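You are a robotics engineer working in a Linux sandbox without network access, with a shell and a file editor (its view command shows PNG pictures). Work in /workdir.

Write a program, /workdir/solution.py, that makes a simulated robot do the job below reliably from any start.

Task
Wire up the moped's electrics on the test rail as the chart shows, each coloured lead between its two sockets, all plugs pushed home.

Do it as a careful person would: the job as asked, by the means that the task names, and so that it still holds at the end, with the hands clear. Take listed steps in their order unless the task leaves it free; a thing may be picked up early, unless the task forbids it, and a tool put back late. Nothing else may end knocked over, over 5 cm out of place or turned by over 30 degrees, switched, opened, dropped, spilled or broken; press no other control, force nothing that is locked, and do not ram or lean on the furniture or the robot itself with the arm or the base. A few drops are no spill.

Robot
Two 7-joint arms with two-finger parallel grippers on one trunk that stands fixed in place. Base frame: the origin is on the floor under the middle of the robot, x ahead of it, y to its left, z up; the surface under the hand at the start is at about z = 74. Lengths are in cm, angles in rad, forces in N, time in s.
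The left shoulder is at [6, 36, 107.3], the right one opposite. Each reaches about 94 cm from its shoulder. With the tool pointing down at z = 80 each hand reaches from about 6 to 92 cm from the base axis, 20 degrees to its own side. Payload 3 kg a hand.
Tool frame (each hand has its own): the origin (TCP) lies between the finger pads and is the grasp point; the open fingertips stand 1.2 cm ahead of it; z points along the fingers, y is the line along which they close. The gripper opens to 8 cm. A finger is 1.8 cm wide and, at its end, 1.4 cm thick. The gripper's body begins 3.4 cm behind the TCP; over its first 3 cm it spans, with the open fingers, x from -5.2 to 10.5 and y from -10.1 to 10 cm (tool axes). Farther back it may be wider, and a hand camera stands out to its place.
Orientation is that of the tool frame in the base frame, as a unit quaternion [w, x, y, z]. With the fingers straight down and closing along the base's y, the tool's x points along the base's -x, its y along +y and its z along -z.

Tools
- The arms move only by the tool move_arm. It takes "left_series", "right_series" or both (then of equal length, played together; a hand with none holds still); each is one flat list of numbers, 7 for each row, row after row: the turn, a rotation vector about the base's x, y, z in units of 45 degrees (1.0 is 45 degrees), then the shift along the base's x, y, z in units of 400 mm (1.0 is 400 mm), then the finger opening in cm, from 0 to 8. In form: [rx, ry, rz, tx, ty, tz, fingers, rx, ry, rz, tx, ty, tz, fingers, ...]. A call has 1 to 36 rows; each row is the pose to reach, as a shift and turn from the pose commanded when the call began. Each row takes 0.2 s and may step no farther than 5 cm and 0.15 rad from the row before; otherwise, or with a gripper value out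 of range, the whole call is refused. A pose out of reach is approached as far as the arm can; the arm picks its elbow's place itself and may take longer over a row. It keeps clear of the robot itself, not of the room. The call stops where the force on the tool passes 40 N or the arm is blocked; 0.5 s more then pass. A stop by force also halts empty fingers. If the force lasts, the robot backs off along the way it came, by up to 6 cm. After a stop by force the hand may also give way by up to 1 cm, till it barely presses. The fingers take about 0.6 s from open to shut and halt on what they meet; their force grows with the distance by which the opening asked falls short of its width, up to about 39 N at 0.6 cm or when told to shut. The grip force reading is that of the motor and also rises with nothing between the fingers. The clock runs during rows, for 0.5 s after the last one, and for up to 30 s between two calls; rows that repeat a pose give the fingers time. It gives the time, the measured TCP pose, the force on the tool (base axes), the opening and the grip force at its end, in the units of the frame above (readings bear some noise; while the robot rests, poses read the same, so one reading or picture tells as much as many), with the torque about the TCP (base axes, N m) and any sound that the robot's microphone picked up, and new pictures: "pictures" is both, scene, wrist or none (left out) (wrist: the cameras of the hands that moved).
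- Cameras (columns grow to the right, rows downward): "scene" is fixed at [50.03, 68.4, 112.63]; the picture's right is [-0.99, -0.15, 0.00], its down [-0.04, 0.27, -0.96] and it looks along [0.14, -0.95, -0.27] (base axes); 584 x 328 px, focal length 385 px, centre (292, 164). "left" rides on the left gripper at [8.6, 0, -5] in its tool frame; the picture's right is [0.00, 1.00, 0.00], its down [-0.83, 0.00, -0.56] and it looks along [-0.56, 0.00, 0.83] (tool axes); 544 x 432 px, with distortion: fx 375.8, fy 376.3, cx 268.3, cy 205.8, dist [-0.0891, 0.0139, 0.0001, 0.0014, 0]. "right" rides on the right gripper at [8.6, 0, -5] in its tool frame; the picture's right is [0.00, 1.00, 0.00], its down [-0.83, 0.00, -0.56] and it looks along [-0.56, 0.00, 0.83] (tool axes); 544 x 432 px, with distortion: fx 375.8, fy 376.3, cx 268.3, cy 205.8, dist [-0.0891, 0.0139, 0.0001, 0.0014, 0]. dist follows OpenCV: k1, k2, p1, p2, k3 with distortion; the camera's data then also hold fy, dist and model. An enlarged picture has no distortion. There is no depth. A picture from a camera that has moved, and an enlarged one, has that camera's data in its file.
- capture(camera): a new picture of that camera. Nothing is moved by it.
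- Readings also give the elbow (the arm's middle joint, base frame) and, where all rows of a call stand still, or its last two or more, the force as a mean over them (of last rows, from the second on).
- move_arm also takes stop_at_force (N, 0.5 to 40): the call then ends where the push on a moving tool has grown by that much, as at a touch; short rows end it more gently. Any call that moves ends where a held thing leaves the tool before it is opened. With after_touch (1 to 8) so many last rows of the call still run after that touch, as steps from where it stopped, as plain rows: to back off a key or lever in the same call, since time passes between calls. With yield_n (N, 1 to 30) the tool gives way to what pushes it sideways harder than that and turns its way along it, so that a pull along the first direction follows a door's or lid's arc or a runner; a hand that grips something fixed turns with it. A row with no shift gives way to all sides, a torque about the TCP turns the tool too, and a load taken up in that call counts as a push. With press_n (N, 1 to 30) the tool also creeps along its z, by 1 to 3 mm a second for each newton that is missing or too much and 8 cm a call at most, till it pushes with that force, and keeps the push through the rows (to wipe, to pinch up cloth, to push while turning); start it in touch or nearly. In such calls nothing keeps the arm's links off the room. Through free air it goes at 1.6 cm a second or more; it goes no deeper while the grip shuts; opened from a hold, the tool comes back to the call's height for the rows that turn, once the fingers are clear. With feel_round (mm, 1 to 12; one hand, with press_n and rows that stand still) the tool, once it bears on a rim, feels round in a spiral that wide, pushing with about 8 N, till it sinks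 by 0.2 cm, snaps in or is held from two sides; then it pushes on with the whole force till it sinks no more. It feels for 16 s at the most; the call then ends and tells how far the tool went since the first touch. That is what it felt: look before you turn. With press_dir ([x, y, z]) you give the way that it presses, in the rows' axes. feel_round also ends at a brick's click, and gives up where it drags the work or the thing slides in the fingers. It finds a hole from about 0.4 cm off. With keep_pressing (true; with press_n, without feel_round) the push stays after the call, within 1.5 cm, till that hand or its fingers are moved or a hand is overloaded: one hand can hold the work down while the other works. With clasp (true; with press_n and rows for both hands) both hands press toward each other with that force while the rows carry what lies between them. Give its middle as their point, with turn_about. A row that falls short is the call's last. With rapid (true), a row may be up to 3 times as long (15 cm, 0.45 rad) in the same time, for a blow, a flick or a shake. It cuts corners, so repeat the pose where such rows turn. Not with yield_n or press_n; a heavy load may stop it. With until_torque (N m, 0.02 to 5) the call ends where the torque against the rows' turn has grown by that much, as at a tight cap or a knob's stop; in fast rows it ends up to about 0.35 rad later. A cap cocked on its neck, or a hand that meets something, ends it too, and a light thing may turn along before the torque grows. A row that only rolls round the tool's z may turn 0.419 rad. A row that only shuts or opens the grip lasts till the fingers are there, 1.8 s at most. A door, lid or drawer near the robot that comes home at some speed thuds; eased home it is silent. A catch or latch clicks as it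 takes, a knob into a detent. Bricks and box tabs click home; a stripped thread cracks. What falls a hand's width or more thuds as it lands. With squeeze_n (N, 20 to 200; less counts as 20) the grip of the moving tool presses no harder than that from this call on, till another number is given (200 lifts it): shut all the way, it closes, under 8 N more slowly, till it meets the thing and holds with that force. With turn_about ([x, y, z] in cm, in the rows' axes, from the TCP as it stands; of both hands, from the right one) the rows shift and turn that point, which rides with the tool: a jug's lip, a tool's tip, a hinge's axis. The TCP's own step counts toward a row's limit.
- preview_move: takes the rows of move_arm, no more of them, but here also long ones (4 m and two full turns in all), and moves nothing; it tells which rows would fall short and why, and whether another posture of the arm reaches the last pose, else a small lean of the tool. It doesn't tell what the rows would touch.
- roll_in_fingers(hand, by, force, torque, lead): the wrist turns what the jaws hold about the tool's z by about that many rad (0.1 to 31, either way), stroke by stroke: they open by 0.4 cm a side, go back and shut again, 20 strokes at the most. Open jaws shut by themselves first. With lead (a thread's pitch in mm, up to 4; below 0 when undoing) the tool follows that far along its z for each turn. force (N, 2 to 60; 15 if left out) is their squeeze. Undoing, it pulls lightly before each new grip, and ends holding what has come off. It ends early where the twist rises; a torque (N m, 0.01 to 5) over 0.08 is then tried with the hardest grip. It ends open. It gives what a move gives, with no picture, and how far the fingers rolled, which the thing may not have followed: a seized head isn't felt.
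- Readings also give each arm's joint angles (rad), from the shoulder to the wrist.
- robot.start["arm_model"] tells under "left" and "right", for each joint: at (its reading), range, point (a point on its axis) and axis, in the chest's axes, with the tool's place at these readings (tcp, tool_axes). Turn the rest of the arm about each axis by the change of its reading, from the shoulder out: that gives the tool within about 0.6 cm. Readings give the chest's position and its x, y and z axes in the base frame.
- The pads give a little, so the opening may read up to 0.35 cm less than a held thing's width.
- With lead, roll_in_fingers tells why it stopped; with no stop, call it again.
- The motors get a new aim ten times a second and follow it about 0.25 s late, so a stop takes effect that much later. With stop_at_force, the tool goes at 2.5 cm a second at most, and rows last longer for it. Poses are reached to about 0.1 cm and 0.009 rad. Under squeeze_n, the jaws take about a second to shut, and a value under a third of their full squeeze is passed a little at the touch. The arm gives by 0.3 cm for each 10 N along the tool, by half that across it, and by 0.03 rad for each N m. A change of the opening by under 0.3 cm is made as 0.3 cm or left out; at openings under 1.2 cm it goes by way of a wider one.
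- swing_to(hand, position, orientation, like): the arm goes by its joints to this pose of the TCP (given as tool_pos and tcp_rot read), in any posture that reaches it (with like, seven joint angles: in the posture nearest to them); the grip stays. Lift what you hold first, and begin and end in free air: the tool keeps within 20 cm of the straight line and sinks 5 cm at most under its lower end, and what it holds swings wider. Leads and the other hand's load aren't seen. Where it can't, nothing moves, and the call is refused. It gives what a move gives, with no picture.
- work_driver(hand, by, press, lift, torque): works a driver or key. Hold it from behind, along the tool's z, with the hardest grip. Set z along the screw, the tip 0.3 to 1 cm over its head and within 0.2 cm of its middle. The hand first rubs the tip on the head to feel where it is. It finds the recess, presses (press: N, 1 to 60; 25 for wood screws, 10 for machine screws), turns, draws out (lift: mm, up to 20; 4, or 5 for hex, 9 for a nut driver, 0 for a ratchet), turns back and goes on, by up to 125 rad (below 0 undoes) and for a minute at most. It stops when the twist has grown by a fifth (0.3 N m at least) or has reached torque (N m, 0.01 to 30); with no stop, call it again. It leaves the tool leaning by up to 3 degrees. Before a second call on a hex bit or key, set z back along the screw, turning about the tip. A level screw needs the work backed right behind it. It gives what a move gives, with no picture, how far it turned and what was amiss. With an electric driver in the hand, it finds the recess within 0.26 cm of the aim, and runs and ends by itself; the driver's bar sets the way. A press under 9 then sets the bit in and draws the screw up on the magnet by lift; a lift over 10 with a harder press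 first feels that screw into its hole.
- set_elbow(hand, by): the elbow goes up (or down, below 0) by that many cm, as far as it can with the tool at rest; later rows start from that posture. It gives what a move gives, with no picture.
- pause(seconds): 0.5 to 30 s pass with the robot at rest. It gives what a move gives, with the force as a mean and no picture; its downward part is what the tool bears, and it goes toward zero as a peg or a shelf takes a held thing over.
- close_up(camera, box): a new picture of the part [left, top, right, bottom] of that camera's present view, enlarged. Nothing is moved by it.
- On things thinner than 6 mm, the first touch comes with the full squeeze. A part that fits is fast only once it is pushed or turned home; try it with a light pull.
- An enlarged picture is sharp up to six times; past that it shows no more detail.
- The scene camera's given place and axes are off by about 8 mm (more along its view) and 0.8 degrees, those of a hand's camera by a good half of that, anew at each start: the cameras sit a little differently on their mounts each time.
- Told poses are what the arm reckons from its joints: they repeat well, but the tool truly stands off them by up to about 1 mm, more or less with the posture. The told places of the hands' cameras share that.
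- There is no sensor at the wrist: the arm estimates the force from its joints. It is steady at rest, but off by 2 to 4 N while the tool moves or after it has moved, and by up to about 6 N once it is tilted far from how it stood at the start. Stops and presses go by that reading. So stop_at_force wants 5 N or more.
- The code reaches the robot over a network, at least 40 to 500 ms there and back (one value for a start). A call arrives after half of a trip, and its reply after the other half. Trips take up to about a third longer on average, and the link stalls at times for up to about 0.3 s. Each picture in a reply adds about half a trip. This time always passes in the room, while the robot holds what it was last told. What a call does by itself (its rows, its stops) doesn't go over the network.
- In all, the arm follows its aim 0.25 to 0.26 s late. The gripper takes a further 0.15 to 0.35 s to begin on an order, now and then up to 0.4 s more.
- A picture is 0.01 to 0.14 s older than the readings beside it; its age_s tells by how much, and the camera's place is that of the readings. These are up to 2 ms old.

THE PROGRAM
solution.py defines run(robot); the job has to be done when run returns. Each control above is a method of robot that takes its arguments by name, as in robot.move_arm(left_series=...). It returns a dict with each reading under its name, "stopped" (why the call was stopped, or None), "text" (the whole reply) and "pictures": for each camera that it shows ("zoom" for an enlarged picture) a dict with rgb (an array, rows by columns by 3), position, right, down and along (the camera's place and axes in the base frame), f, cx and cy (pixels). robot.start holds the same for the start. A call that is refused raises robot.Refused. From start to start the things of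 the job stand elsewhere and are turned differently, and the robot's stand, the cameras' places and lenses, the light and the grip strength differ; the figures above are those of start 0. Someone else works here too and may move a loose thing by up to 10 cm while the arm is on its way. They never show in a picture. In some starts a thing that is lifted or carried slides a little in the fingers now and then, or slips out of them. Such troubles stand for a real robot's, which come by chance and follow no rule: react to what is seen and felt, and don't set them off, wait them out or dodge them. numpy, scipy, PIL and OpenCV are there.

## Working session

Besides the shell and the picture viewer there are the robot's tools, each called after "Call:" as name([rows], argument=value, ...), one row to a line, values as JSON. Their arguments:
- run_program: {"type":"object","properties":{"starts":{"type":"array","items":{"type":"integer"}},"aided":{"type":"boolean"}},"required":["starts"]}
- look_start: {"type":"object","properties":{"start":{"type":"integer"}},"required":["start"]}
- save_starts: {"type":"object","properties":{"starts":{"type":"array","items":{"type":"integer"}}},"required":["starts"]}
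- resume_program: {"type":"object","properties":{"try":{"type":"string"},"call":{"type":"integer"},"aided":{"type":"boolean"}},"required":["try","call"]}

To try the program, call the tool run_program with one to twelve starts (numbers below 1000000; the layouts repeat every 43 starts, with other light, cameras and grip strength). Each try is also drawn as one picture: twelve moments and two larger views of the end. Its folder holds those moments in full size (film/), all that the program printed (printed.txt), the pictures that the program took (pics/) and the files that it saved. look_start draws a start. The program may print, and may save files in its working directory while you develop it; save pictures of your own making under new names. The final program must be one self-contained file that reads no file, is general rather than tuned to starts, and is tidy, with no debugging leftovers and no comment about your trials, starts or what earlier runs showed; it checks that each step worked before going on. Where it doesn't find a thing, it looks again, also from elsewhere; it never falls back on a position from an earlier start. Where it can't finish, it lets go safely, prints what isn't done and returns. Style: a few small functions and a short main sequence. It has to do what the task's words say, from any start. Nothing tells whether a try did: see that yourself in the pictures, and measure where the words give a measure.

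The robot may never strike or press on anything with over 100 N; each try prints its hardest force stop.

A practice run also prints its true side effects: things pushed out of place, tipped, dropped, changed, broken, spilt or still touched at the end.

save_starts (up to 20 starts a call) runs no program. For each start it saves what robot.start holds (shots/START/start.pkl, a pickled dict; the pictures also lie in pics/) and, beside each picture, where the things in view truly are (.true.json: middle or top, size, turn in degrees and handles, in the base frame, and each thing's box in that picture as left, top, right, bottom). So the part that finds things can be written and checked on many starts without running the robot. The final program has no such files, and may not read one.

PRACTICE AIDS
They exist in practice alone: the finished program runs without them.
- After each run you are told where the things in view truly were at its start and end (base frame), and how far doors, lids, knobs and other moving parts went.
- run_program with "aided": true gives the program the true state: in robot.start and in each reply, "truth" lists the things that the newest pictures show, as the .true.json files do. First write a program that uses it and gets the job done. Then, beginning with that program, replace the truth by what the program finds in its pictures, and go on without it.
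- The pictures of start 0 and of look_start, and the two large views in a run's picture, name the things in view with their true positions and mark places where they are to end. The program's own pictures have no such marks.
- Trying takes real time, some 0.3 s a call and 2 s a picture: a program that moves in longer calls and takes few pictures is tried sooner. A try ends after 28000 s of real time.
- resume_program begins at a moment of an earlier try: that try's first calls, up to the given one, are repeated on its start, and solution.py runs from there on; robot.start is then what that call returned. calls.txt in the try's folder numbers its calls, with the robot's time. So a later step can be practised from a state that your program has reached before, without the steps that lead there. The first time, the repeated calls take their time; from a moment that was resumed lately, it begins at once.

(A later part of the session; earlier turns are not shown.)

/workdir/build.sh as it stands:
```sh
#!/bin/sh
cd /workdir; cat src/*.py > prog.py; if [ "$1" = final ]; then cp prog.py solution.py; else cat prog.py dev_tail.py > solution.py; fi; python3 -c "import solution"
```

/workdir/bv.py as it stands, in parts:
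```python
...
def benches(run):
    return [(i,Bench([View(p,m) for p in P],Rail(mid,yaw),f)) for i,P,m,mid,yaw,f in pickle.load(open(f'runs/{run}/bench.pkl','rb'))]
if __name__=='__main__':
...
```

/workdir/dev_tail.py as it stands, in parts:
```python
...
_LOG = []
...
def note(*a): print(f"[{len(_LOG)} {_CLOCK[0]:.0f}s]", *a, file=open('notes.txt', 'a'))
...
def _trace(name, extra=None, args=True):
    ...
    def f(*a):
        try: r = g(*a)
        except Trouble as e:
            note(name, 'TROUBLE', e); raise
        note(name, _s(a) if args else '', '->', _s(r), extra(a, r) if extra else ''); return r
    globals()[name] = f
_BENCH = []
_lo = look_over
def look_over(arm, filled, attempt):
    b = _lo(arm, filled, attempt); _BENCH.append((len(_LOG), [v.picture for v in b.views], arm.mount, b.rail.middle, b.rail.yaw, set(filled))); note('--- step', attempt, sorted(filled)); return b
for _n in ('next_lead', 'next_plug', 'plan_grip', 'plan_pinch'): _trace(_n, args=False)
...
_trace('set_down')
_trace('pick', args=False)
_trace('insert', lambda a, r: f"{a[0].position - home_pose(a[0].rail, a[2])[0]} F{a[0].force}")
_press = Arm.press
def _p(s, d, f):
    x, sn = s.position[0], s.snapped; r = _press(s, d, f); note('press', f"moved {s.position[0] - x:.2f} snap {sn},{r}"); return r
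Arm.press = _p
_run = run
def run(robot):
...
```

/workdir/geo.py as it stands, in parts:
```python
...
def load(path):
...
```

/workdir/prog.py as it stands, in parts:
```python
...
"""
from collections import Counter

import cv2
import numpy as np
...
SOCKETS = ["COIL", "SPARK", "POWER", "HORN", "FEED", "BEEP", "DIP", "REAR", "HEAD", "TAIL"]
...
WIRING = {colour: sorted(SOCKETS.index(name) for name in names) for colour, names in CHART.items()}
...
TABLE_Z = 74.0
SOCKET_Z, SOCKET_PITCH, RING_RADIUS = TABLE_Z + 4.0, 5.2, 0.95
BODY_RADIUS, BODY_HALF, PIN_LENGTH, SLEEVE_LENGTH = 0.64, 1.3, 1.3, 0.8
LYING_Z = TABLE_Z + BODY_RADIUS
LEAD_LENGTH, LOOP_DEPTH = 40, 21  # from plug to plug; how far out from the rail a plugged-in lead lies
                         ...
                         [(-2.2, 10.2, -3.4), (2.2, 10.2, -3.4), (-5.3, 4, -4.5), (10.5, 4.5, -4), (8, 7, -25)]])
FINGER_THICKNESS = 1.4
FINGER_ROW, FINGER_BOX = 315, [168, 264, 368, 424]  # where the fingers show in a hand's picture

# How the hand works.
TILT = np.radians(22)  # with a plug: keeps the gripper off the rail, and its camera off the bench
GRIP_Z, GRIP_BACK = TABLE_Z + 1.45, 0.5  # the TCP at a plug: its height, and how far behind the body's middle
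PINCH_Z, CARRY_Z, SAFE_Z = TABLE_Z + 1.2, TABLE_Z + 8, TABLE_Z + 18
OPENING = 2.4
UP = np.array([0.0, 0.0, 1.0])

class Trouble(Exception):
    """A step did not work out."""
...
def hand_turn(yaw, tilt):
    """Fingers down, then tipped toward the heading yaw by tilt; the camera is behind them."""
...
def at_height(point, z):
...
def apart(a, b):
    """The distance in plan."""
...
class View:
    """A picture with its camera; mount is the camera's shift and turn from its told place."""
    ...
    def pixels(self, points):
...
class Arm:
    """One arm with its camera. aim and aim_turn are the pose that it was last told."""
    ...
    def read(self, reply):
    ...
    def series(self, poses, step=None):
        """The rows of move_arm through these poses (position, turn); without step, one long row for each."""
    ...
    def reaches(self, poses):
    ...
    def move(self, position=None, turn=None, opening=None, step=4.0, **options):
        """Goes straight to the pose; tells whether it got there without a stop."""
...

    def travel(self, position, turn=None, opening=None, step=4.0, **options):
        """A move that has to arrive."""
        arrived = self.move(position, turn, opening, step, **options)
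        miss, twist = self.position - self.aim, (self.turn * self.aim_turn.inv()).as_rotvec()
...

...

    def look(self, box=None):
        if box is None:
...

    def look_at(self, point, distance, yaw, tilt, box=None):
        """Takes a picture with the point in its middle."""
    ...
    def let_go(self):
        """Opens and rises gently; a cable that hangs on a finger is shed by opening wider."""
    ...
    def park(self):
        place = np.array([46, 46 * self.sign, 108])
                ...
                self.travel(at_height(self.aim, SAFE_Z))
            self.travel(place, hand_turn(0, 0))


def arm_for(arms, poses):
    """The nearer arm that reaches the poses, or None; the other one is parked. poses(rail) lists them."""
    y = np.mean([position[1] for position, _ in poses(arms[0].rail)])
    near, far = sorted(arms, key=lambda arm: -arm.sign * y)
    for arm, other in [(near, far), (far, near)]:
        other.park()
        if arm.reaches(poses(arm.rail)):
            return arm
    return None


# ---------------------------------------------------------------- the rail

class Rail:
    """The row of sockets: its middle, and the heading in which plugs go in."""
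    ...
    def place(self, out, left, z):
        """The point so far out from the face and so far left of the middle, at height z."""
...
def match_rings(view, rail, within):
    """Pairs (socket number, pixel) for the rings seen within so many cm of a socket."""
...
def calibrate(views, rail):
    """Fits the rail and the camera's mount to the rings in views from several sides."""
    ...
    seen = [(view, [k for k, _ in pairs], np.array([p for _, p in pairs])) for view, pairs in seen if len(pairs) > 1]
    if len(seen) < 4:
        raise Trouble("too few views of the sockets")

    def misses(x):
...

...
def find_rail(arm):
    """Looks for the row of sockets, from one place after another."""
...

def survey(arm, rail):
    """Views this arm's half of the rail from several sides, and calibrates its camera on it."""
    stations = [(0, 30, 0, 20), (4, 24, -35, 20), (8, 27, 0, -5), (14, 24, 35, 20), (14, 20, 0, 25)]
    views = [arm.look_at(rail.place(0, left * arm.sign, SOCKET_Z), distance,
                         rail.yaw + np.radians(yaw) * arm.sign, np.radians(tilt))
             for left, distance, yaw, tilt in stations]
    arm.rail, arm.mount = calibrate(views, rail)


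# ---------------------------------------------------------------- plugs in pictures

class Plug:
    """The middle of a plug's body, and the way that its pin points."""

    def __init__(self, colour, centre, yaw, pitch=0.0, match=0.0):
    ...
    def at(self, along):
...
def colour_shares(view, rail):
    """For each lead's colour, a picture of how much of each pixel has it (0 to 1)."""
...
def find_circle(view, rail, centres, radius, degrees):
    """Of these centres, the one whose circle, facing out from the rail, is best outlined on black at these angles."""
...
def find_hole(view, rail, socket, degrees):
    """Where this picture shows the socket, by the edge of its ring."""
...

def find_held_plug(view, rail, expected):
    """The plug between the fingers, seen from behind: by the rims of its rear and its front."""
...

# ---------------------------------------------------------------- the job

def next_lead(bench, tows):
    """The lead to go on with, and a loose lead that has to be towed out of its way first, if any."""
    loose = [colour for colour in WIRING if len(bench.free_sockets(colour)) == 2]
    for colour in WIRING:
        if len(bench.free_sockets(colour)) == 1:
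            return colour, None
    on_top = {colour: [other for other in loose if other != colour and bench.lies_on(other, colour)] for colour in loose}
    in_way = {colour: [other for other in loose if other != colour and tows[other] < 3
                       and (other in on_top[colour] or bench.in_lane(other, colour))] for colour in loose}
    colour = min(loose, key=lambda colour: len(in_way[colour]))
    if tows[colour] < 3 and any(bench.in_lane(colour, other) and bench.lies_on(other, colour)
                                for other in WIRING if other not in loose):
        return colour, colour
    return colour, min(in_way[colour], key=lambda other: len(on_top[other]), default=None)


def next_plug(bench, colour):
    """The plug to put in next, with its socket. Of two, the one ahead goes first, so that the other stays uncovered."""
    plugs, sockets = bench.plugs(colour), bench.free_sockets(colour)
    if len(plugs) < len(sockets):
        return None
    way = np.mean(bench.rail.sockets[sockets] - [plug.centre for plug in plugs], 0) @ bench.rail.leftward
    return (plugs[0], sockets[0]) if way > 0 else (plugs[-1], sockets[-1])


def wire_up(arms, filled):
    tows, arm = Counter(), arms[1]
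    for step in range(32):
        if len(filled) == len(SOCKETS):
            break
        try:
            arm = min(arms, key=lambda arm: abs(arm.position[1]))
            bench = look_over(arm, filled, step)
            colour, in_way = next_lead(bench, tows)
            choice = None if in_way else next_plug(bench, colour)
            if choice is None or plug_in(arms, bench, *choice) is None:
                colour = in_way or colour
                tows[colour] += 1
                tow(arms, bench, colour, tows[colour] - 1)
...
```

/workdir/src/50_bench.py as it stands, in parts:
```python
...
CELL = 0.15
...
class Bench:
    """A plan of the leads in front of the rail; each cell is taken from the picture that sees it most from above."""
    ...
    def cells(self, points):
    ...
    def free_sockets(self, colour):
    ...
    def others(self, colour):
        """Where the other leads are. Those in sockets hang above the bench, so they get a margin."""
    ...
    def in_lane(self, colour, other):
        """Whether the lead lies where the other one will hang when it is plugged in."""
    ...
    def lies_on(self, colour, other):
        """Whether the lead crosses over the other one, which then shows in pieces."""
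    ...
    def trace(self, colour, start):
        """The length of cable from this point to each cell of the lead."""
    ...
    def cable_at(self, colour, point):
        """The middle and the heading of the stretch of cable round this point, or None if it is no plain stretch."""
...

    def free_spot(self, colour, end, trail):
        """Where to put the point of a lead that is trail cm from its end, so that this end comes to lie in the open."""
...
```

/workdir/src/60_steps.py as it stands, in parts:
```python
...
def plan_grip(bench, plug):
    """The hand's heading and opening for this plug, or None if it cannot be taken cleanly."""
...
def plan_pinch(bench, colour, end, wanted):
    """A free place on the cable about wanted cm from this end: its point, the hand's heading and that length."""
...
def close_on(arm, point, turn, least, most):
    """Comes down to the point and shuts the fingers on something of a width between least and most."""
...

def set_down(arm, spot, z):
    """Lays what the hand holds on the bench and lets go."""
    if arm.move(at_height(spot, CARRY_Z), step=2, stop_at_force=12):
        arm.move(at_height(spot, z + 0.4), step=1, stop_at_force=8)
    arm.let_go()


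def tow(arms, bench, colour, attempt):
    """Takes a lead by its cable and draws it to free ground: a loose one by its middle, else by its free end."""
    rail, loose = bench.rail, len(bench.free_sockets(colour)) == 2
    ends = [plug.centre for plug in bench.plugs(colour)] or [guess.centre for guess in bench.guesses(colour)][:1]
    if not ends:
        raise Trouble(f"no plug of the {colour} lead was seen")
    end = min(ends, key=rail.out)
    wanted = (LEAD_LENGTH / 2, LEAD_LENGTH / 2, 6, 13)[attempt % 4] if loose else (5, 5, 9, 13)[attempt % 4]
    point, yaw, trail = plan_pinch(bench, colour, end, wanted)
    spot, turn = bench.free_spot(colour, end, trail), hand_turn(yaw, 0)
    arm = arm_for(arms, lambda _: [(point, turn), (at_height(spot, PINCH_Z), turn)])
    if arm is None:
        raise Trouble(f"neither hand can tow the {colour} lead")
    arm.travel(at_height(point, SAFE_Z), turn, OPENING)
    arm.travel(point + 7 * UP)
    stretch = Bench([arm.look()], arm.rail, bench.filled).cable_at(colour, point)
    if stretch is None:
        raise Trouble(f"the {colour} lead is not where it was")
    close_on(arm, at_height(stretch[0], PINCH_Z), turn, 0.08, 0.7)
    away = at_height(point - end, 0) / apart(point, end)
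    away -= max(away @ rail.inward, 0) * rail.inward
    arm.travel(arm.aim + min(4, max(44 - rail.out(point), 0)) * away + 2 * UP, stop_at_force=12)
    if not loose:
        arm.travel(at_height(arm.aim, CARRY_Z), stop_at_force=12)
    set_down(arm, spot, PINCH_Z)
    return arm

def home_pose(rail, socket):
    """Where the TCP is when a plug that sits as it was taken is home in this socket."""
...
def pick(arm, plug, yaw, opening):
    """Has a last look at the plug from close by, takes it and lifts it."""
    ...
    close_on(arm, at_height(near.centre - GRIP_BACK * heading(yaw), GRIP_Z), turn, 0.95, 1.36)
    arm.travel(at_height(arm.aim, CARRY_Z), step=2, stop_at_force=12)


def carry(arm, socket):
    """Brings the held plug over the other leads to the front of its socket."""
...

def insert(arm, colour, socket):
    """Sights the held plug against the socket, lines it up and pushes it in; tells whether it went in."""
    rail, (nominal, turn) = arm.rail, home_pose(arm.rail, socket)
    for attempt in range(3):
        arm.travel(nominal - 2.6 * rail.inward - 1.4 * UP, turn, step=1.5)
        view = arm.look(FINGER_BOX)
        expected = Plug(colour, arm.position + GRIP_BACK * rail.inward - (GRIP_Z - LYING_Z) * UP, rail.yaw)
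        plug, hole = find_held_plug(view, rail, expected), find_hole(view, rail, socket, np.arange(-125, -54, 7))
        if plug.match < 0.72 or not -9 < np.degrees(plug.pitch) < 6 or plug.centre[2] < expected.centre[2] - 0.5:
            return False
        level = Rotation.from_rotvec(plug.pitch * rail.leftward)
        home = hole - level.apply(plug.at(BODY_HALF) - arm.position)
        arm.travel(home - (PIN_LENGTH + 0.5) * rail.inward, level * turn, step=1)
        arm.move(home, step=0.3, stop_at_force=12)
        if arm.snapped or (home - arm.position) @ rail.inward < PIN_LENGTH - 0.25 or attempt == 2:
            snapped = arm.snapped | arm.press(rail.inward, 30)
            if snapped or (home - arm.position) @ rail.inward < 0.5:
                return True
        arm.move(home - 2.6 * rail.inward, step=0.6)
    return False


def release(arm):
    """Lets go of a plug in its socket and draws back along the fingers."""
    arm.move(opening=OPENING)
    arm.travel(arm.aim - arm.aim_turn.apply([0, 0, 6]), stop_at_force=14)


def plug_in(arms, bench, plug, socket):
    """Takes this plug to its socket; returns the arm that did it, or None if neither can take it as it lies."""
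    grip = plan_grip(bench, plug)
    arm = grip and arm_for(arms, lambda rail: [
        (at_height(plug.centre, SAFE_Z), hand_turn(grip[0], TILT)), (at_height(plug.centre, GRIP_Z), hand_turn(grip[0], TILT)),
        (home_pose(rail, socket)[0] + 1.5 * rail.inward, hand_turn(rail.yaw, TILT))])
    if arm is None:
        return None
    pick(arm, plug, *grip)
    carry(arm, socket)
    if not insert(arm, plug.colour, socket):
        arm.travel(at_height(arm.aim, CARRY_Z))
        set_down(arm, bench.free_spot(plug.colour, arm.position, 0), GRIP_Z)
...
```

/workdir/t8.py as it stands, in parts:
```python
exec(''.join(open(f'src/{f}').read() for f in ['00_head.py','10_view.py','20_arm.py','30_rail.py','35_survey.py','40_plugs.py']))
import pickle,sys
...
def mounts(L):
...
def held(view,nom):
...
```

View /workdir/tmp/a.png

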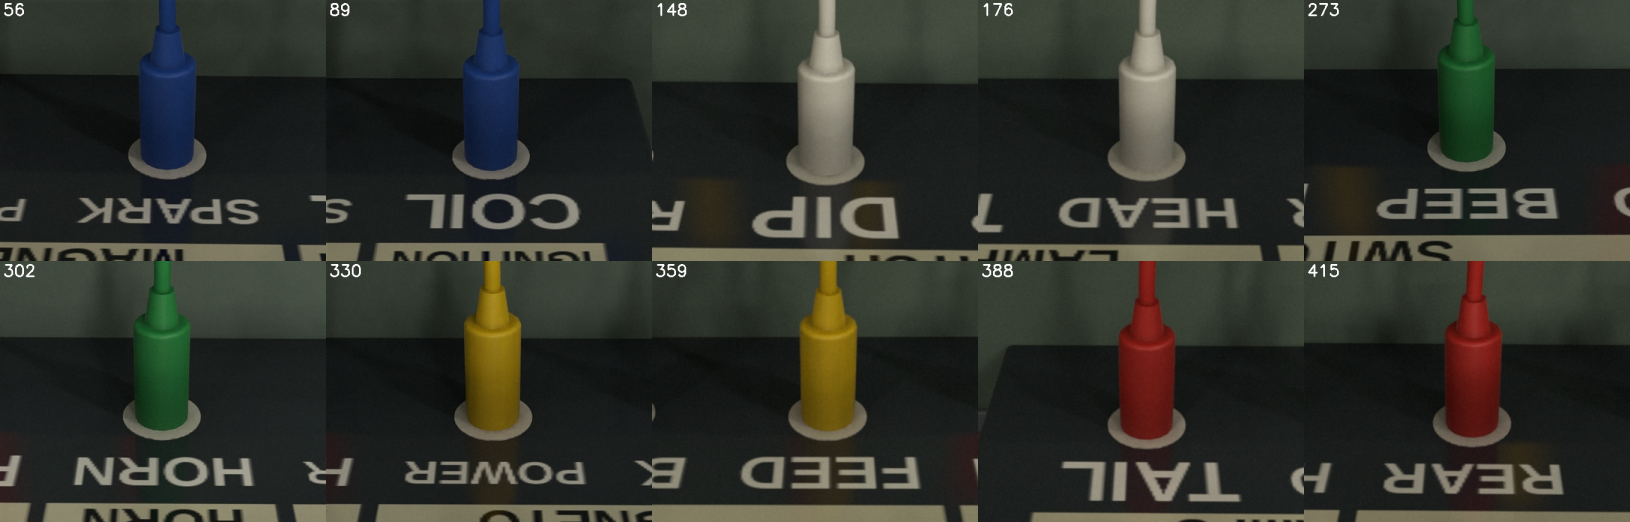

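```bash
cd /workdir && cat > ed.py <<'E'
def sub(f,a,b):
    s=open('/workdir/src/'+f).read(); assert s.count(a)==1,(s.count(a),a); open('/workdir/src/'+f,'w').write(s.replace(a,b))
def cut(f,a,b,new):
    s=open('/workdir/src/'+f).read(); i=s.index(a); j=s.index(b,i+1) if b else len(s); open('/workdir/src/'+f,'w').write(s[:i]+new+s[j:])
E
python3 - <<'E'
from ed import *
sub('00_head.py','FINGER_THICKNESS = 1.4\n','FINGER_THICKNESS = 1.4\nSHOULDERS, LEAST_REACH = np.array([[6, 36, 107.3], [6, -36, 107.3]]), 33  # base frame\n')
sub('00_head.py','OPENING = 2.4\n','OPENING, PUSH_FORCE = 2.4, 28\n')
sub('00_head.py',"FINGER_ROW, FINGER_BOX = 315, [168, 264, 368, 424]  # where the fingers show in a hand's picture","FINGER_ROW, FINGER_BOX = 315, [168, 264, 368, 424]  # where the fingers show in a hand's picture\nMIDDLE_BOX = [132, 98, 404, 314]")
cut('20_arm.py','    def travel','    def look(','''    def travel(self, position, turn=None, opening=None, step=4.0, slack=1.5, **options):
        """A move that has to arrive, to within slack."""
        arrived = self.move(position, turn, opening, step, **options)
        miss, twist = self.position - self.aim, (self.turn * self.aim_turn.inv()).as_rotvec()
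        self.aim = self.aim + miss * (0.4 if np.linalg.norm(miss) < 0.2 else 1)
        self.aim_turn = Rotation.from_rotvec(twist * (0.4 if np.linalg.norm(twist) < 0.012 else 1)) * self.aim_turn
        if not arrived or max(np.linalg.norm(miss), 10 * np.linalg.norm(twist)) > slack:
            raise Trouble(f"the {self.side} hand did not get to its place ({self.stopped or 'it fell short'})")

    def press(self, direction):
        """Pushes on firmly, then takes most of the push off again; tells whether something snapped in."""
        rows = self.series([(self.aim, self.aim_turn)] * 10)
        self.read(self.robot.move_arm(**{self.side + "_series": rows}, press_n=PUSH_FORCE, press_dir=list(direction)))
        self.aim, self.aim_turn, snapped = self.position, self.turn, self.snapped
        if not self.stopped:
            self.move(self.aim - 0.6 * direction)
        return snapped

''')
sub('20_arm.py','turn, OPENING)','turn, OPENING, slack=20)')
sub('20_arm.py','''            self.travel(place, hand_turn(0, 0))
''','''            self.travel(place, hand_turn(0, 0), slack=20)
''')
sub('40_plugs.py','def find_held_plug','''def find_gap(view, rail, colour, socket):
    """How far the plug in this socket stands out from home, by its shoulder; None if no such plug is there."""
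    hole, outs = find_hole(view, rail, socket, np.arange(-10, 191, 10)), np.arange(1.2, 4.6, 0.02)
    flanks = hole - outs[:, None, None] * rail.inward + np.outer([0.5, -0.5], rail.leftward) - 0.3 * UP
    share = map_coordinates(colour_shares(view, rail)[colour], view.pixels(flanks).T[::-1], order=1).mean(0)
    if share[outs < 2 * BODY_HALF].mean() < 0.2:
        return None
    return outs[np.cumsum(share - 0.5 * share[outs < 2 * BODY_HALF].mean()).argmax()] - 2 * BODY_HALF


def find_held_plug''')
cut('50_bench.py','    def free_spot',None,'''    def far_end(self, colour):
        """The end of the lead that lies farthest along it from the rail, for when no plug can be made out."""
        points = self.points[self.masks[colour]]
        if not len(points):
            raise Trouble(f"the {colour} lead was not seen")
        anchors = [self.rail.sockets[socket] for socket in WIRING[colour] if socket in self.filled]
        start = points[(apart(points, anchors[0]) if anchors else self.rail.out(points)).argmin()]
        return points[np.nan_to_num(self.trace(colour, start)[self.masks[colour]], posinf=0).argmax()]

    def free_spot(self, colour, end, trail):
        """Where to put the point of a lead that is trail cm from its end, so that this end comes to lie in the open."""
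        spots = self.points[(self.out < 43.5) & (self.out > 12) & (np.abs(self.left) < 30)][::47]
        spots = spots[apart(spots[:, None], SHOULDERS).min(1) > LEAST_REACH]
        for socket in set(WIRING[colour]) & self.filled:
            strain = apart(spots, self.rail.sockets[socket]) - (LEAD_LENGTH - 10 - trail)
            spots = spots[strain <= max(strain.min(), 0)]
        ends = spots + (end - spots) * np.minimum(trail / np.maximum(apart(spots, end), 0.1), 1)[:, None]
        crowd = cv2.GaussianBlur(self.others(colour).astype(np.float32), (0, 0), 2.5 / CELL)
        on_way = crowd[self.cells(np.linspace(np.broadcast_to(end, spots.shape), spots, 20))].mean(0)
        aside = np.abs(self.rail.left(ends) - self.rail.left(self.rail.sockets[WIRING[colour]]).mean())
        costs = 150 * crowd[self.cells(ends)] + (0.15 + 8 * on_way) * apart(spots, end) + 0.15 * aside \\
            - np.minimum(self.rail.out(ends), LOOP_DEPTH + 7)
        return spots[costs.argmin()]


def look_over(arms, filled, attempt):
    """Maps the bench, each hand its own half, from places that differ a little from one attempt to the next."""
    rail, shift, views = arms[0].rail, 2.5 * np.sin(2.2 * attempt), []
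    for arm in sorted(arms, key=lambda arm: -arm.position[0]):
        for out in (11, 26):
            views.append(arm.look_at(rail.place(out, 15 * arm.sign + shift, TABLE_Z), 43, rail.yaw, np.radians(-18)))
    return Bench(views, rail, filled)


''')
cut('60_steps.py','def set_down','def home_pose','''def set_down(arm, spot, z):
    """Lays what the hand holds on the bench at this spot, or as near to it as it gets, and lets go."""
    arm.move(at_height(spot, CARRY_Z), step=2, stop_at_force=12)
    arm.move(at_height(arm.aim, z + 0.4), step=1, stop_at_force=8)
    arm.let_go()


def tow(arms, bench, colour, attempt):
    """Takes a lead by its cable and draws it to free ground: a loose one by its middle, else by its free end."""
    rail, loose = bench.rail, len(bench.free_sockets(colour)) == 2
    end = min([plug.centre for plug in bench.plugs(colour)] or [bench.far_end(colour)], key=rail.out)
    wanted = (LEAD_LENGTH / 2, LEAD_LENGTH / 2, 6, 13) if loose else (5, 5, 9, 13)
    point, yaw, trail = plan_pinch(bench, colour, end, wanted[attempt % 4])
    spot, turn = bench.free_spot(colour, end, trail), hand_turn(yaw, 0)
    arm = arm_for(arms, [(point, turn), (at_height(spot, PINCH_Z), turn)]) or arm_for(arms, [(point, turn)])
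    if arm is None:
        raise Trouble(f"neither hand reaches the {colour} lead")
    arm.travel(at_height(point, SAFE_Z), turn, OPENING)
    arm.travel(point + 7 * UP)
    stretch = Bench([arm.look()], arm.rail, bench.filled).cable_at(colour, point)
    if stretch is None:
        raise Trouble(f"the {colour} lead is not where it was")
    close_on(arm, at_height(stretch[0], PINCH_Z), turn, 0.08, 0.7)
    away = at_height(point - end, 0) / apart(point, end)
    away -= max(away @ rail.inward, 0) * rail.inward
    arm.travel(arm.aim + np.clip(43 - rail.out(point), 0, 4) * away + 2 * UP, stop_at_force=12)
    if not loose:
        lift(arm)
    set_down(arm, spot, PINCH_Z)


''')
sub('60_steps.py','def set_down','''def lift(arm):
    """Lifts what the hand holds over the other leads; if it is caught, it is put back."""
    low = arm.aim
    if not arm.move(at_height(low, CARRY_Z), step=2, stop_at_force=12):
        arm.move(low + 0.3 * UP, step=1, stop_at_force=12)
        raise Trouble("the lead was caught or slipped away as it was lifted")


def set_down''')
sub('60_steps.py','''    arm.travel(at_height(arm.aim, CARRY_Z), step=2, stop_at_force=12)
''','''    lift(arm)
''')
cut('60_steps.py','def insert',None,'''def insert(arm, colour, socket):
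    """Sights the held plug against the socket, lines it up and pushes it in."""
    rail, (nominal, turn) = arm.rail, home_pose(arm.rail, socket)
    for _ in range(2):
        arm.travel(nominal - 2.6 * rail.inward - 1.4 * UP, turn, step=1.5)
        view = arm.look(FINGER_BOX)
        expected = Plug(colour, arm.position + GRIP_BACK * rail.inward - (GRIP_Z - LYING_Z) * UP, rail.yaw)
        plug, hole = find_held_plug(view, rail, expected), find_hole(view, rail, socket, np.arange(-125, -54, 7))
        if plug.match < 0.7 or not -9 < np.degrees(plug.pitch) < 6 or plug.centre[2] < expected.centre[2] - 0.5:
            raise Trouble(f"the {colour} plug sits badly in the fingers")
        level = Rotation.from_rotvec(plug.pitch * rail.leftward)
        home = hole - level.apply(plug.at(BODY_HALF) - arm.position)
        arm.travel(home - (PIN_LENGTH + 0.5) * rail.inward, level * turn, step=1)
        arm.move(home, step=0.3, stop_at_force=12)
        snapped = arm.snapped | arm.press(rail.inward)
        if snapped or (home - arm.position) @ rail.inward < 0.5:
            return
        arm.move(home - 2.6 * rail.inward, step=0.6)
    raise Trouble(f"the {colour} plug did not go into {SOCKETS[socket]}")


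def release(arm):
    """Lets go of a plug in its socket and draws back along the fingers."""
    arm.move(opening=OPENING)
    arm.travel(arm.aim - arm.aim_turn.apply([0, 0, 6]), stop_at_force=14)


def make_sure(arm, socket, filled):
    """Looks whether the plug is home; if it stands out, pushes on its shoulder with the fingers shut behind it."""
    rail, colour = arm.rail, next(colour for colour in WIRING if socket in WIRING[colour])
    for pushes in range(3):
        view = arm.look_at(rail.sockets[socket] - BODY_HALF * rail.inward, 18, rail.yaw, 0, MIDDLE_BOX)
        gap = find_gap(view, rail, colour, socket)
        if gap is None:
            filled.discard(socket)
            raise Trouble(f"the {colour} plug is not in {SOCKETS[socket]}")
        if gap < 0.14:
            return
        if pushes < 2:
            behind = rail.sockets[socket] - (2 * BODY_HALF + gap + 1.5) * rail.inward + 0.4 * UP
            close_on(arm, behind, hand_turn(rail.yaw, TILT), 0.08, 1.36)
            arm.press(rail.inward)
            release(arm)
    raise Trouble(f"the {colour} plug in {SOCKETS[socket]} is not home")


def plug_in(arms, bench, plug, socket):
    """Takes this plug to its socket; tells whether it could be taken as it lies."""
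    grip, (home, turn) = plan_grip(bench, plug), home_pose(bench.rail, socket)
    arm = grip and arm_for(arms, [(at_height(plug.centre, z), hand_turn(grip[0], TILT)) for z in (SAFE_Z, GRIP_Z)]
                           + [(home + 1.5 * bench.rail.inward, turn)])
    if arm is None:
        return False
    pick(arm, plug, *grip)
    try:
        carry(arm, socket)
        insert(arm, plug.colour, socket)
    except Trouble:
        if arm.width > 0.1 and arm.move(at_height(arm.aim, CARRY_Z), stop_at_force=12):
            set_down(arm, bench.free_spot(plug.colour, arm.position, 0), GRIP_Z)
        raise
    bench.filled.add(socket)
    release(arm)
    make_sure(arm, socket, bench.filled)
    return True


''')
cut('20_arm.py','def arm_for',None,'''def arm_for(arms, poses):
    """The nearer arm that reaches the poses, or None; the other one is parked."""
    y = np.mean([position[1] for position, _ in (poses[0], poses[-1])])
    near, far = sorted(arms, key=lambda arm: -arm.sign * y)
    for arm, other in [(near, far), (far, near)]:
        other.park()
        if arm.reaches(poses):
            return arm
    return None


''')
cut('35_survey.py','def survey',None,'''def survey(arm, rail):
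    """Views this arm's half of the rail from several sides, and calibrates its camera on it."""
    stations, views = [(0, 30, 0, 20), (4, 24, -35, 20), (8, 27, 0, -5), (14, 24, 35, 20), (14, 20, 0, 25)], []
    for farther in (0, 4, -3):
        views += [arm.look_at(rail.place(0, left * arm.sign, SOCKET_Z), distance + farther,
                              rail.yaw + np.radians(yaw) * arm.sign, np.radians(tilt))
                  for left, distance, yaw, tilt in stations]
        if sum(len(match_rings(view, rail, 1.5)) > 1 for view in views) >= 4:
            arm.rail, arm.mount = calibrate(views, rail)
            return
    raise Trouble(f"the {arm.side} camera does not show the sockets well enough")


''')
sub('30_rail.py','''    if len(seen) < 4:
        raise Trouble("too few views of the sockets")
''','')
open('/workdir/src/70_main.py','w').write('''# ---------------------------------------------------------------- the job

def next_lead(bench, tows, setbacks):
    """The lead to go on with, and whether it is only to be towed out of the way."""
    loose = [colour for colour in WIRING if len(bench.free_sockets(colour)) == 2]
    begun = [colour for colour in WIRING if len(bench.free_sockets(colour)) == 1]

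    def on_top(colour):
        return [other for other in loose if other != colour and not tows[other] and bench.lies_on(other, colour)]

    def in_way(colour):
        return [other for other in loose if other != colour and tows[other] < 3 and bench.in_lane(other, colour)] \\
            + on_top(colour) if colour in loose else []

    colour = min(begun + loose, key=lambda colour: (setbacks[colour] // 5, len(in_way(colour))))
    if in_way(colour):
        blocker = min(in_way(colour), key=lambda other: len(on_top(other)))
        return (on_top(blocker) or [blocker])[0], True
    trapped = any(bench.in_lane(colour, other) and bench.lies_on(other, colour) for other in WIRING if other not in loose)
    return colour, colour in loose and trapped and tows[colour] < 3


def next_plug(bench, colour, towed):
    """The plug to put in next, with its socket. Of two, the one ahead goes first, so that the other stays uncovered."""
    plugs, sockets = bench.plugs(colour), bench.free_sockets(colour)
    if len(plugs) < (1 if towed else len(sockets)):
        return None
    way = bench.rail.left(bench.rail.sockets[sockets]).mean() - np.mean([bench.rail.left(plug.centre) for plug in plugs])
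    return (plugs[0], sockets[0]) if way > 0 else (plugs[-1], sockets[-1])


def take_step(arms, bench, tows, setbacks):
    """Puts one plug in. If its lead is in the way, lies badly or has failed twice running, tows that instead."""
    colour, tow_only = next_lead(bench, tows, setbacks)
    setbacks[colour] += 1
    choice = None if tow_only or setbacks[colour] % 3 == 0 else next_plug(bench, colour, tows[colour])
    if choice and plug_in(arms, bench, *choice):
        setbacks[colour] = 0
        return
    tows[colour] += 1
    tow(arms, bench, colour, tows[colour] - 1)
    setbacks[colour] -= tow_only


def check_all(arms, filled, home):
    """Makes sure of every plug once more, and notes the sockets whose plugs are home."""
    home.clear()
    for arm, other, sockets in [(arms[0], arms[1], range(5)), (arms[1], arms[0], range(5, 10))]:
        other.park()
        for socket in filled.intersection(sockets):
            with going_on(arms):
                make_sure(arm, socket, filled)
                home.add(socket)


@contextmanager
def going_on(arms):
    """After a setback the hands let go and rise, and the work goes on."""
    try:
        yield
    except (Trouble, arms[0].robot.Refused) as trouble:
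        print("Setback:", trouble)
        for arm in arms:
            arm.let_go()


def wire_up(arms, home):
    filled, tows, setbacks = set(), Counter(), Counter()
    for step in range(MOST_STEPS):
        with going_on(arms):
            if len(filled) < len(SOCKETS):
                take_step(arms, look_over(arms, filled, step), tows, setbacks)
        with going_on(arms):
            if len(filled) == len(SOCKETS) or step == MOST_STEPS - 1:
                check_all(arms, filled, home)
        if len(home) == len(SOCKETS):
            return


def run(robot):
    left, right = arms = [Arm(robot, "left"), Arm(robot, "right")]
    home = set()
    with going_on(arms):
        right.park()
        rail = find_rail(left)
        survey(left, rail)
        left.park()
        survey(right, rail)
        wire_up(arms, home)
    for arm in arms:
        with going_on(arms):
            arm.park()
    missing = [name for socket, name in enumerate(SOCKETS) if socket not in home]
    print("Not done: no plug was seen home in " + ", ".join(missing) if missing else "All ten plugs are home.")
''')
sub('00_head.py','from collections import Counter\n','from collections import Counter\nfrom contextlib import contextmanager\n')
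sub('00_head.py','UP = np','MOST_STEPS = 45\nUP = np')
E
python3 - <<'E'
s=open('/workdir/dev_tail.py').read()
s=s.replace("[v.picture for v in b.views], arm.mount,","[(v.picture, [a.mount for a in arm if a.side in _cam(v)][0]) for v in b.views], 0,")
s=s.replace("_BENCH = []","_BENCH = []\ndef _cam(v): return [k['camera'] for n, k, r in _LOG[-12:] if n == 'capture' and any(p is v.picture for p in r['pictures'].values())]")
s=s.replace("_trace('pick', args=False)\n","_trace('find_gap', lambda a, r: a[3], False)\n").replace("def _p(s, d, f):","def _p(s, d):").replace("_press(s, d, f)","_press(s, d)")
s=s.replace("        except Trouble as e:\n            note(name, 'TROUBLE', e); raise\n","        except Trouble as e: raise\n")
s=s.replace("_run = run","_print = print\ndef print(*a, **k):\n    _print(*a, **k)\n    if not k: note('!!', *a)\n_run = run")
open('/workdir/dev_tail.py','w').write(s)
s=open('/workdir/bv.py').read().replace("View(p,m) for p in P","View(*p) for p in P"); open('/workdir/bv.py','w').write(s)
E
./build.sh; cat > t13.py <<'E'
from prog import *
import pickle,t8
L=pickle.load(open('runs/011_start4/log.pkl','rb')); M=t8.mounts(L)
P=[(k['camera'],r['pictures']['zoom']) for n,k,r in L if n=='close_up' and k['box']==[188,142,348,270]]
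for (side,p),k in zip(P,[1,0,6,8,5,3,2,4,9,7]):
    p=dict(p); s=160/272; p['rgb']=cv2.resize(p['rgb'],None,fx=s,fy=s,interpolation=cv2.INTER_AREA)
    for q in('f','cx','cy'): p[q]*=s
    if 'fy' in p: p['fy']*=s
    r=Rail(M[side][0].middle,M[side][0].yaw); v=View(p,M[side][1]); c=[c for c in WIRING if k in WIRING[c]][0]
    sh=np.mgrid[-0.4:0.41:0.02, -0.4:0.41:0.02].reshape(2,-1).T@[r.leftward,UP]; h,sc=find_circle(v,r,r.sockets[k]+sh,RING_RADIUS,np.arange(-10,191,10))
    print(k,c,'%.2f'%find_gap(v,r,c,k),(h-r.sockets[k]).round(2),round(sc,2))
E
python3 t13.py
```

```text
1 blue 0.02 [ 0.   -0.04 -0.06] 0.94
0 blue -0.02 [ 0.   -0.04  0.06] 0.94
6 white 0.00 [ 0.    0.04 -0.02] 0.91
8 white -0.04 [0.   0.08 0.  ] 0.91
5 green 0.04 [ 0.   -0.12 -0.2 ] 0.93
3 green 0.02 [ 0.   -0.04  0.02] 0.93
2 yellow 0.04 [ 0.   -0.04 -0.04] 0.93
4 yellow 0.02 [ 0.    0.04 -0.02] 0.92
9 red -0.02 [0.   0.06 0.08] 0.93
7 red 0.00 [0.   0.   0.04] 0.93
```

```bash
cd /workdir && sed -i 's/gap < 0.14/gap < 0.12/' src/60_steps.py && ./build.sh
```

```text
(no output)
```

Call:
run_program(starts=[0,2,11,20])

```text
start 0: the program ran to its end; ended at 1078 s after 614 calls; force stops 0; side effects: none; picture: runs/012_start0/film.png
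truly, at the start (base frame, cm): blue lead middle [56.9, 13.1, 74.3]; blue plug middle [67.7, 15.2, 74.6], turned -92.0 degrees; blue plug middle [67.6, 10.4, 74.6], turned -92.0 degrees; yellow lead middle [54.3, -22.6, 74.3]; yellow plug middle [65.1, -20.4, 74.6], turned -91.0 degrees; yellow plug middle [65.0, -25.2, 74.6], turned -91.0 degrees; green lead middle [55.8, 6.0, 74.3]; green plug middle [66.8, 5.3, 74.6], turned -106.0 degrees; green plug middle [65.5, 0.7, 74.6], turned -106.0 degrees; white lead middle [57.7, -36.1, 74.3]; white plug middle [66.2, -29.1, 74.6], turned -63.0 degrees; white plug middle [68.4, -33.4, 74.6], turned -63.0 degrees; red lead middle [54.5, -7.1, 74.3]; red plug middle [65.5, -6.9, 74.6], turned -101.0 degrees; red plug middle [64.5, -11.6, 74.6], turned -101.0 degrees; wiring chart middle [93.2, -5.7, 95.8], turned -94.0 degrees
truly, at the end (base frame, cm): blue lead middle [62.9, 10.5, 76.1]; blue plug middle [73.4, 13.4, 78.0], turned -90.0 degrees; blue plug middle [73.4, 8.2, 78.0], turned -90.0 degrees; yellow lead middle [63.0, -2.0, 76.1]; yellow plug middle [73.4, 3.0, 78.0], turned -90.0 degrees; yellow plug middle [73.4, -7.4, 78.0], turned -90.0 degrees; green lead middle [63.0, -7.3, 76.0]; green plug middle [73.4, -2.2, 78.0], turned -90.0 degrees; green plug middle [73.4, -12.6, 78.0], turned -90.0 degrees; white lead middle [63.0, -23.0, 76.0]; white plug middle [73.4, -17.7, 77.9], turned -91.0 degrees; white plug middle [73.4, -28.2, 78.0], turned -90.0 degrees; red lead middle [63.5, -27.0, 77.2]; red plug middle [73.5, -23.0, 78.0], turned -90.0 degrees; red plug middle [73.5, -33.4, 78.0], turned 90.0 degrees; new bush middle [54.5, 38.0, 75.2], turned -90.0 degrees
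Setback: the white plug in DIP is not home
Setback: the right hand did not get to its place (it fell short)
Setback: the right hand did not get to its place (it fell short)
Setback: the white plug in DIP is not home
Setback: the white plug in DIP is not home
Setback: the white plug in DIP is not home
All ten plugs are home.

start 2: the program ran to its end; ended at 1694 s after 1109 calls; force stops 1, the hardest at 40 N; side effects: none; picture: runs/012_start2/film.png
truly, at the start (base frame, cm): blue lead middle [54.3, 24.2, 74.3]; blue plug middle [65.2, 26.3, 74.6], turned -91.0 degrees; blue plug middle [65.1, 21.5, 74.6], turned -91.0 degrees; yellow lead middle [55.7, -15.7, 74.5]; yellow plug middle [64.5, -8.9, 74.6], turned -64.0 degrees; yellow plug middle [66.4, -13.3, 74.6], turned -65.0 degrees; green lead middle [51.9, 2.3, 74.3]; green plug middle [60.1, 9.8, 74.6], turned -60.0 degrees; green plug middle [62.5, 5.6, 74.6], turned -60.0 degrees; white lead middle [53.6, -17.6, 74.4]; white plug middle [65.1, -19.2, 74.7], turned -107.0 degrees; white plug middle [62.4, -23.4, 74.6], turned -108.0 degrees; red lead middle [60.8, -10.6, 74.3]; red plug middle [69.8, -4.2, 74.6], turned -67.0 degrees; red plug middle [71.7, -8.7, 74.6], turned -68.0 degrees; wiring chart middle [89.2, 7.3, 95.8], turned -90.0 degrees
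truly, at the end (base frame, cm): blue lead middle [62.9, 20.5, 76.1]; blue plug middle [73.4, 23.4, 78.0], turned -90.0 degrees; blue plug middle [73.4, 18.2, 78.0], turned -90.0 degrees; yellow lead middle [63.1, 8.8, 76.4]; yellow plug middle [73.4, 13.0, 78.0], turned -90.0 degrees; yellow plug middle [73.4, 2.6, 78.0], turned -90.0 degrees; green lead middle [63.7, 2.7, 76.6]; green plug middle [73.4, 7.8, 78.0], turned 90.0 degrees; green plug middle [73.4, -2.5, 77.9], turned 89.0 degrees; white lead middle [63.0, -12.7, 76.0]; white plug middle [73.4, -7.8, 78.0], turned -90.0 degrees; white plug middle [73.4, -18.2, 78.0], turned -90.0 degrees; red lead middle [63.1, -18.9, 76.1]; red plug middle [73.4, -13.0, 78.0], turned -90.0 degrees; red plug middle [73.5, -23.4, 78.0], turned -90.0 degrees; new bush middle [54.5, 48.0, 75.2], turned -90.0 degrees
Setback: no free place to take the yellow lead by
Setback: the fingers came down on something
Setback: the fingers came down on something
Setback: the green plug in BEEP is not home
Setback: the green plug in BEEP is not home
Setback: the green plug in BEEP is not home
Setback: the green plug in BEEP is not home
Setback: the green plug in BEEP is not home
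Setback: the green plug in BEEP is not home
Setback: the green plug in BEEP is not home
Setback: the green plug in BEEP is not home
Setback: the green plug in BEEP is not home
Setback: the green plug in BEEP is not home
Setback: the green plug in BEEP is not home
Setback: the green plug in BEEP is not home
Setback: the green plug in BEEP is not home
All ten plugs are home.

start 11: the program ran to its end; ended at 583 s after 372 calls; force stops 0; side effects: none; picture: runs/012_start11/film.png
truly, at the start (base frame, cm): blue lead middle [59.1, 31.0, 74.3]; blue plug middle [70.1, 32.0, 74.6], turned -97.0 degrees; blue plug middle [69.5, 27.2, 74.6], turned -97.0 degrees; yellow lead middle [56.7, 3.3, 74.3]; yellow plug middle [67.5, 5.5, 74.6], turned -91.0 degrees; yellow plug middle [67.4, 0.7, 74.6], turned -91.0 degrees; green lead middle [58.9, 20.6, 74.3]; green plug middle [70.6, 20.9, 74.6], turned -92.0 degrees; green plug middle [68.4, 17.4, 74.6], turned -94.0 degrees; white lead middle [53.9, -5.2, 74.3]; white plug middle [64.9, -6.0, 74.6], turned -107.0 degrees; white plug middle [63.5, -10.5, 74.6], turned -107.0 degrees; red lead middle [64.6, 12.2, 74.3]; red plug middle [75.3, 12.7, 74.6], turned -98.0 degrees; red plug middle [75.1, 7.9, 74.6], turned -101.0 degrees
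truly, at the end (base frame, cm): blue lead middle [67.9, 31.1, 76.1]; blue plug middle [78.4, 33.4, 78.0], turned -90.0 degrees; blue plug middle [78.4, 28.2, 78.0], turned -90.0 degrees; yellow lead middle [68.1, 18.4, 76.0]; yellow plug middle [78.4, 23.0, 78.0], turned -90.0 degrees; yellow plug middle [78.4, 12.6, 78.0], turned -90.0 degrees; green lead middle [68.0, 12.5, 76.0]; green plug middle [78.4, 17.8, 78.0], turned -90.0 degrees; green plug middle [78.4, 7.4, 78.0], turned -90.0 degrees; white lead middle [68.0, -2.9, 76.0]; white plug middle [78.4, 2.2, 78.0], turned -90.0 degrees; white plug middle [78.4, -8.2, 78.0], turned -90.0 degrees; red lead middle [68.0, -8.3, 76.0]; red plug middle [78.4, -3.0, 78.0], turned -90.0 degrees; red plug middle [78.4, -13.4, 78.0], turned -90.0 degrees
Setback: the left hand did not get to its place (it fell short)
Setback: the left hand did not get to its place (it fell short)
All ten plugs are home.

start 20: the program ran to its end; ended at 906 s after 547 calls; force stops 2, the hardest at 44 N; side effects: none; picture: runs/012_start20/film.png
truly, at the start (base frame, cm): blue lead middle [57.7, 20.7, 74.3]; blue plug middle [66.7, 27.1, 74.6], turned -67.0 degrees; blue plug middle [68.6, 22.7, 74.6], turned -67.0 degrees; yellow lead middle [56.8, -15.8, 74.4]; yellow plug middle [65.4, -7.6, 74.6], turned -57.0 degrees; yellow plug middle [66.4, -12.7, 74.6], turned -54.0 degrees; green lead middle [55.0, 11.3, 74.3]; green plug middle [65.2, 15.3, 74.6], turned -81.0 degrees; green plug middle [66.0, 10.6, 74.6], turned -81.0 degrees; white lead middle [60.0, -17.5, 74.4]; white plug middle [71.0, -17.6, 74.6], turned -100.0 degrees; white plug middle [70.0, -22.2, 74.6], turned -100.0 degrees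; red lead middle [58.5, 3.4, 74.3]; red plug middle [69.5, 4.2, 74.6], turned -98.0 degrees; red plug middle [68.8, -0.5, 74.6], turned -98.0 degrees
truly, at the end (base frame, cm): blue lead middle [62.9, 20.5, 76.1]; blue plug middle [73.4, 23.4, 78.0], turned -90.0 degrees; blue plug middle [73.4, 18.2, 78.0], turned -90.0 degrees; yellow lead middle [63.1, 8.6, 76.1]; yellow plug middle [73.4, 13.0, 78.0], turned -90.0 degrees; yellow plug middle [73.4, 2.6, 78.0], turned -90.0 degrees; green lead middle [63.1, 2.5, 76.0]; green plug middle [73.4, 7.8, 78.0], turned -90.0 degrees; green plug middle [73.4, -2.6, 78.0], turned -90.0 degrees; white lead middle [63.1, -12.3, 75.9]; white plug middle [73.4, -7.8, 78.0], turned -90.0 degrees; white plug middle [73.4, -18.2, 78.0], turned -90.0 degrees; red lead middle [63.1, -18.8, 76.0]; red plug middle [73.5, -13.0, 78.0], turned -90.0 degrees; red plug middle [73.4, -23.4, 78.0], turned -90.0 degrees; new bush middle [54.5, 48.0, 75.2], turned -90.0 degrees
Setback: the left hand did not get to its place (stopped in row 4 (left hand): the held thing left the tool; the commanded pose is now the measured one)
Setback: the yellow plug sits badly in the fingers
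Setback: the right hand did not get to its place (it fell short)
Setback: the right hand did not get to its place (it fell short)
All ten plugs are home.
```

```bash
cd /workdir; cat > sm.py <<'E'
import sys,re,glob
for pat in sys.argv[1:]:
  for d in sorted(glob.glob(f'runs/{pat}*')):
    out=[];step=-1
    for l in open(d+'/notes.txt'):
        l=l.strip(); b=l.split('] ',1)[1]
        if b.startswith('--- step'): step+=1; out.append(f'|{step}')
        elif b.startswith('next_lead'): m=re.search(r'\((\w+) (\S+)\)',b); out.append(m[1][0].upper()+('!' if 'True' in m[2] else ''))
        elif b.startswith('next_plug'):
            m=re.search(r',(-?\d+)d,.*m(\S+)\) (\d)',b); out.append(f'{m[3]}@{m[1]}'+(f' m{m[2]}' if float(m[2])<0.75 else '') if m else 'noplug')
        elif b.startswith('plan_grip') and 'None' in b: out.append('unclear')
        elif b.startswith('plan_pinch'): out.append('tow'+str(round(float(b.split()[-1][:-1]))))
        elif b.startswith('find_held'):
            m=re.search(r'p(\S+),m(\S+)\) \[(.*)\]',b); v=[float(x) for x in m[3].split()]
            if abs(float(m[1]))>2.5 or float(m[2])<0.8 or abs(v[2])>0.17 or abs(v[0])>0.45: out.append(f'held(p{m[1]} m{m[2]} x{v[0]} z{v[2]})')
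        elif b.startswith('press') and 'True' not in b: out.append('NOSNAP')
        elif b.startswith('find_gap'):
            g=b.split()[2]
            if g=='None' or abs(float(g))>0.08: out.append(f'gap{b.split()[3]}={g}')
        elif b.startswith('!!'): out.append('<'+l.split()[0][1:]+' '+b[3:].replace('Setback: ','')[:100]+'>')
        elif 'STOP' in b: out.append('STOP:'+re.sub(r'.*hand\): ','',b)[:52])
        elif 'preview' in b: out.append('noreach')
        elif b.startswith('end'): out.append(l)
    print(d[5:],' '.join(out))
E
python3 sm.py 012
```

```text
012_start0 |0 R! tow20 |1 G 5@-16 |2 G 3@47 |3 B 1@-1 |4 B 0@19 held(p3.5 m0.95 x0.39 z-0.09) |5 Y 2@-1 |6 Y 4@-61 |7 W 6@27 held(p-1.5 m0.99 x-0.2 z-0.23) NOSNAP gap6=0.46 NOSNAP gap6=0.44 NOSNAP gap6=0.40 <270 the white plug in DIP is not home> |8 W 8@-35 |9 R 9@9 <329 the right hand did not get to its place (it fell short)> |10 R 9@-27 <363 the right hand did not get to its place (it fell short)> |11 R tow20 |12 R 9@-80 |13 R 7@67 gap6=0.44 NOSNAP gap6=0.44 NOSNAP gap6=0.44 <484 the white plug in DIP is not home> gap6=0.44 NOSNAP gap6=0.42 NOSNAP gap6=0.44 <528 the white plug in DIP is not home> gap6=0.42 NOSNAP gap6=0.42 NOSNAP gap6=0.26 <572 the white plug in DIP is not home> gap6=0.26 <615 All ten plugs are home.> [615 1078s] end cpu 43
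012_start11 |0 B 0@-7 |1 B 1@-35 |2 Y! tow20 <112 the left hand did not get to its place (it fell short)> <117 the left hand did not get to its place (it fell short)> |3 W 6@-16 |4 W 8@-68 |5 R 9@-11 |6 R 7@47 |7 G 5@-3 |8 G 3@41 |9 Y 2@-5 |10 Y 4@-113 <373 All ten plugs are home.> [373 583s] end cpu 33
012_start2 |0 B 1@-1 |1 B 0@32 |2 Y! <94 no free place to take the yellow lead by> |3 R! tow33 |4 R! tow20 |5 W! tow13 <151 the fingers came down on something> |6 Y! tow23 |7 Y! tow12 |8 G 5@31 unclear tow20 <210 the fingers came down on something> |9 G 5@33 unclear tow21 |10 G tow6 |11 G 5@15 unclear tow13 |12 G 5@25 NOSNAP gap5=0.54 NOSNAP gap5=0.52 NOSNAP gap5=0.52 <322 the green plug in BEEP is not home> |13 W 6@-24 |14 W 8@-60 |15 Y 2@100 |16 Y 4@-102 |17 R 9@17 |18 R 7@119 |19 G tow10 |20 G 3@118 held(p2.0 m0.76 x0.78 z-0.14) gap5=0.50 NOSNAP gap5=0.50 NOSNAP gap5=0.52 <581 the green plug in BEEP is not home> gap5=0.52 NOSNAP gap5=0.48 NOSNAP gap5=0.48 <625 the green plug in BEEP is not home> gap5=0.48 NOSNAP gap5=0.48 NOSNAP gap5=0.46 <669 the green plug in BEEP is not home> gap5=0.46 NOSNAP gap5=0.46 NOSNAP gap5=0.48 <713 the green plug in BEEP is not home> gap5=0.48 NOSNAP gap5=0.46 NOSNAP gap5=0.46 <757 the green plug in BEEP is not home> gap5=0.46 NOSNAP gap5=0.46 NOSNAP gap5=0.44 <801 the green plug in BEEP is not home> gap5=0.44 NOSNAP gap5=0.44 NOSNAP gap5=0.40 <845 the green plug in BEEP is not home> gap5=0.40 NOSNAP gap5=0.38 NOSNAP gap5=0.36 <889 the green plug in BEEP is not home> gap5=0.36 NOSNAP gap5=0.32 NOSNAP gap5=0.30 <933 the green plug in BEEP is not home> gap5=0.30 NOSNAP gap5=0.30 NOSNAP gap5=0.26 <977 the green plug in BEEP is not home> gap5=0.28 NOSNAP gap5=0.24 NOSNAP gap5=0.22 <1021 the green plug in BEEP is not home> gap5=0.22 NOSNAP gap5=0.20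 NOSNAP gap5=0.22 <1065 the green plug in BEEP is not home> gap5=0.22 <1110 All ten plugs are home.> [1110 1694s] end cpu 75
012_start20 |0 B 1@23 STOP:the held thing left the tool; the commanded pose is  <46 the left hand did not get to its place (stopped in row 4 (left hand): the held thing left the tool; > |1 B 1@13 |2 B 0@31 |3 R! tow20 |4 G 5@9 STOP:the force on the tool passed its limit at 44 N (the  |5 G 3@51 unclear tow5 |6 G 3@84 |7 Y 2@34 held(p1.0 m0.95 x-0.1 z-0.19) |8 Y 4@-58 held(p9.7 m0.74 x-0.31 z-0.1) <261 the yellow plug sits badly in the fingers> |9 Y 4@-49 |10 W 6@-11 unclear tow20 |11 W 6@6 held(p-0.7 m0.86 x-0.48 z0.14) |12 W 8@-92 NOSNAP gap8=0.30 |13 R 9@10 <402 the right hand did not get to its place (it fell short)> |14 R 9@-6 <426 the right hand did not get to its place (it fell short)> |15 R tow20 |16 R 9@17 NOSNAP gap9=0.30 |17 R 7@92 STOP:the force on the tool passed its limit at 40 N (the  NOSNAP gap7=0.28 <548 All ten plugs are home.> [548 906s] end cpu 51
```

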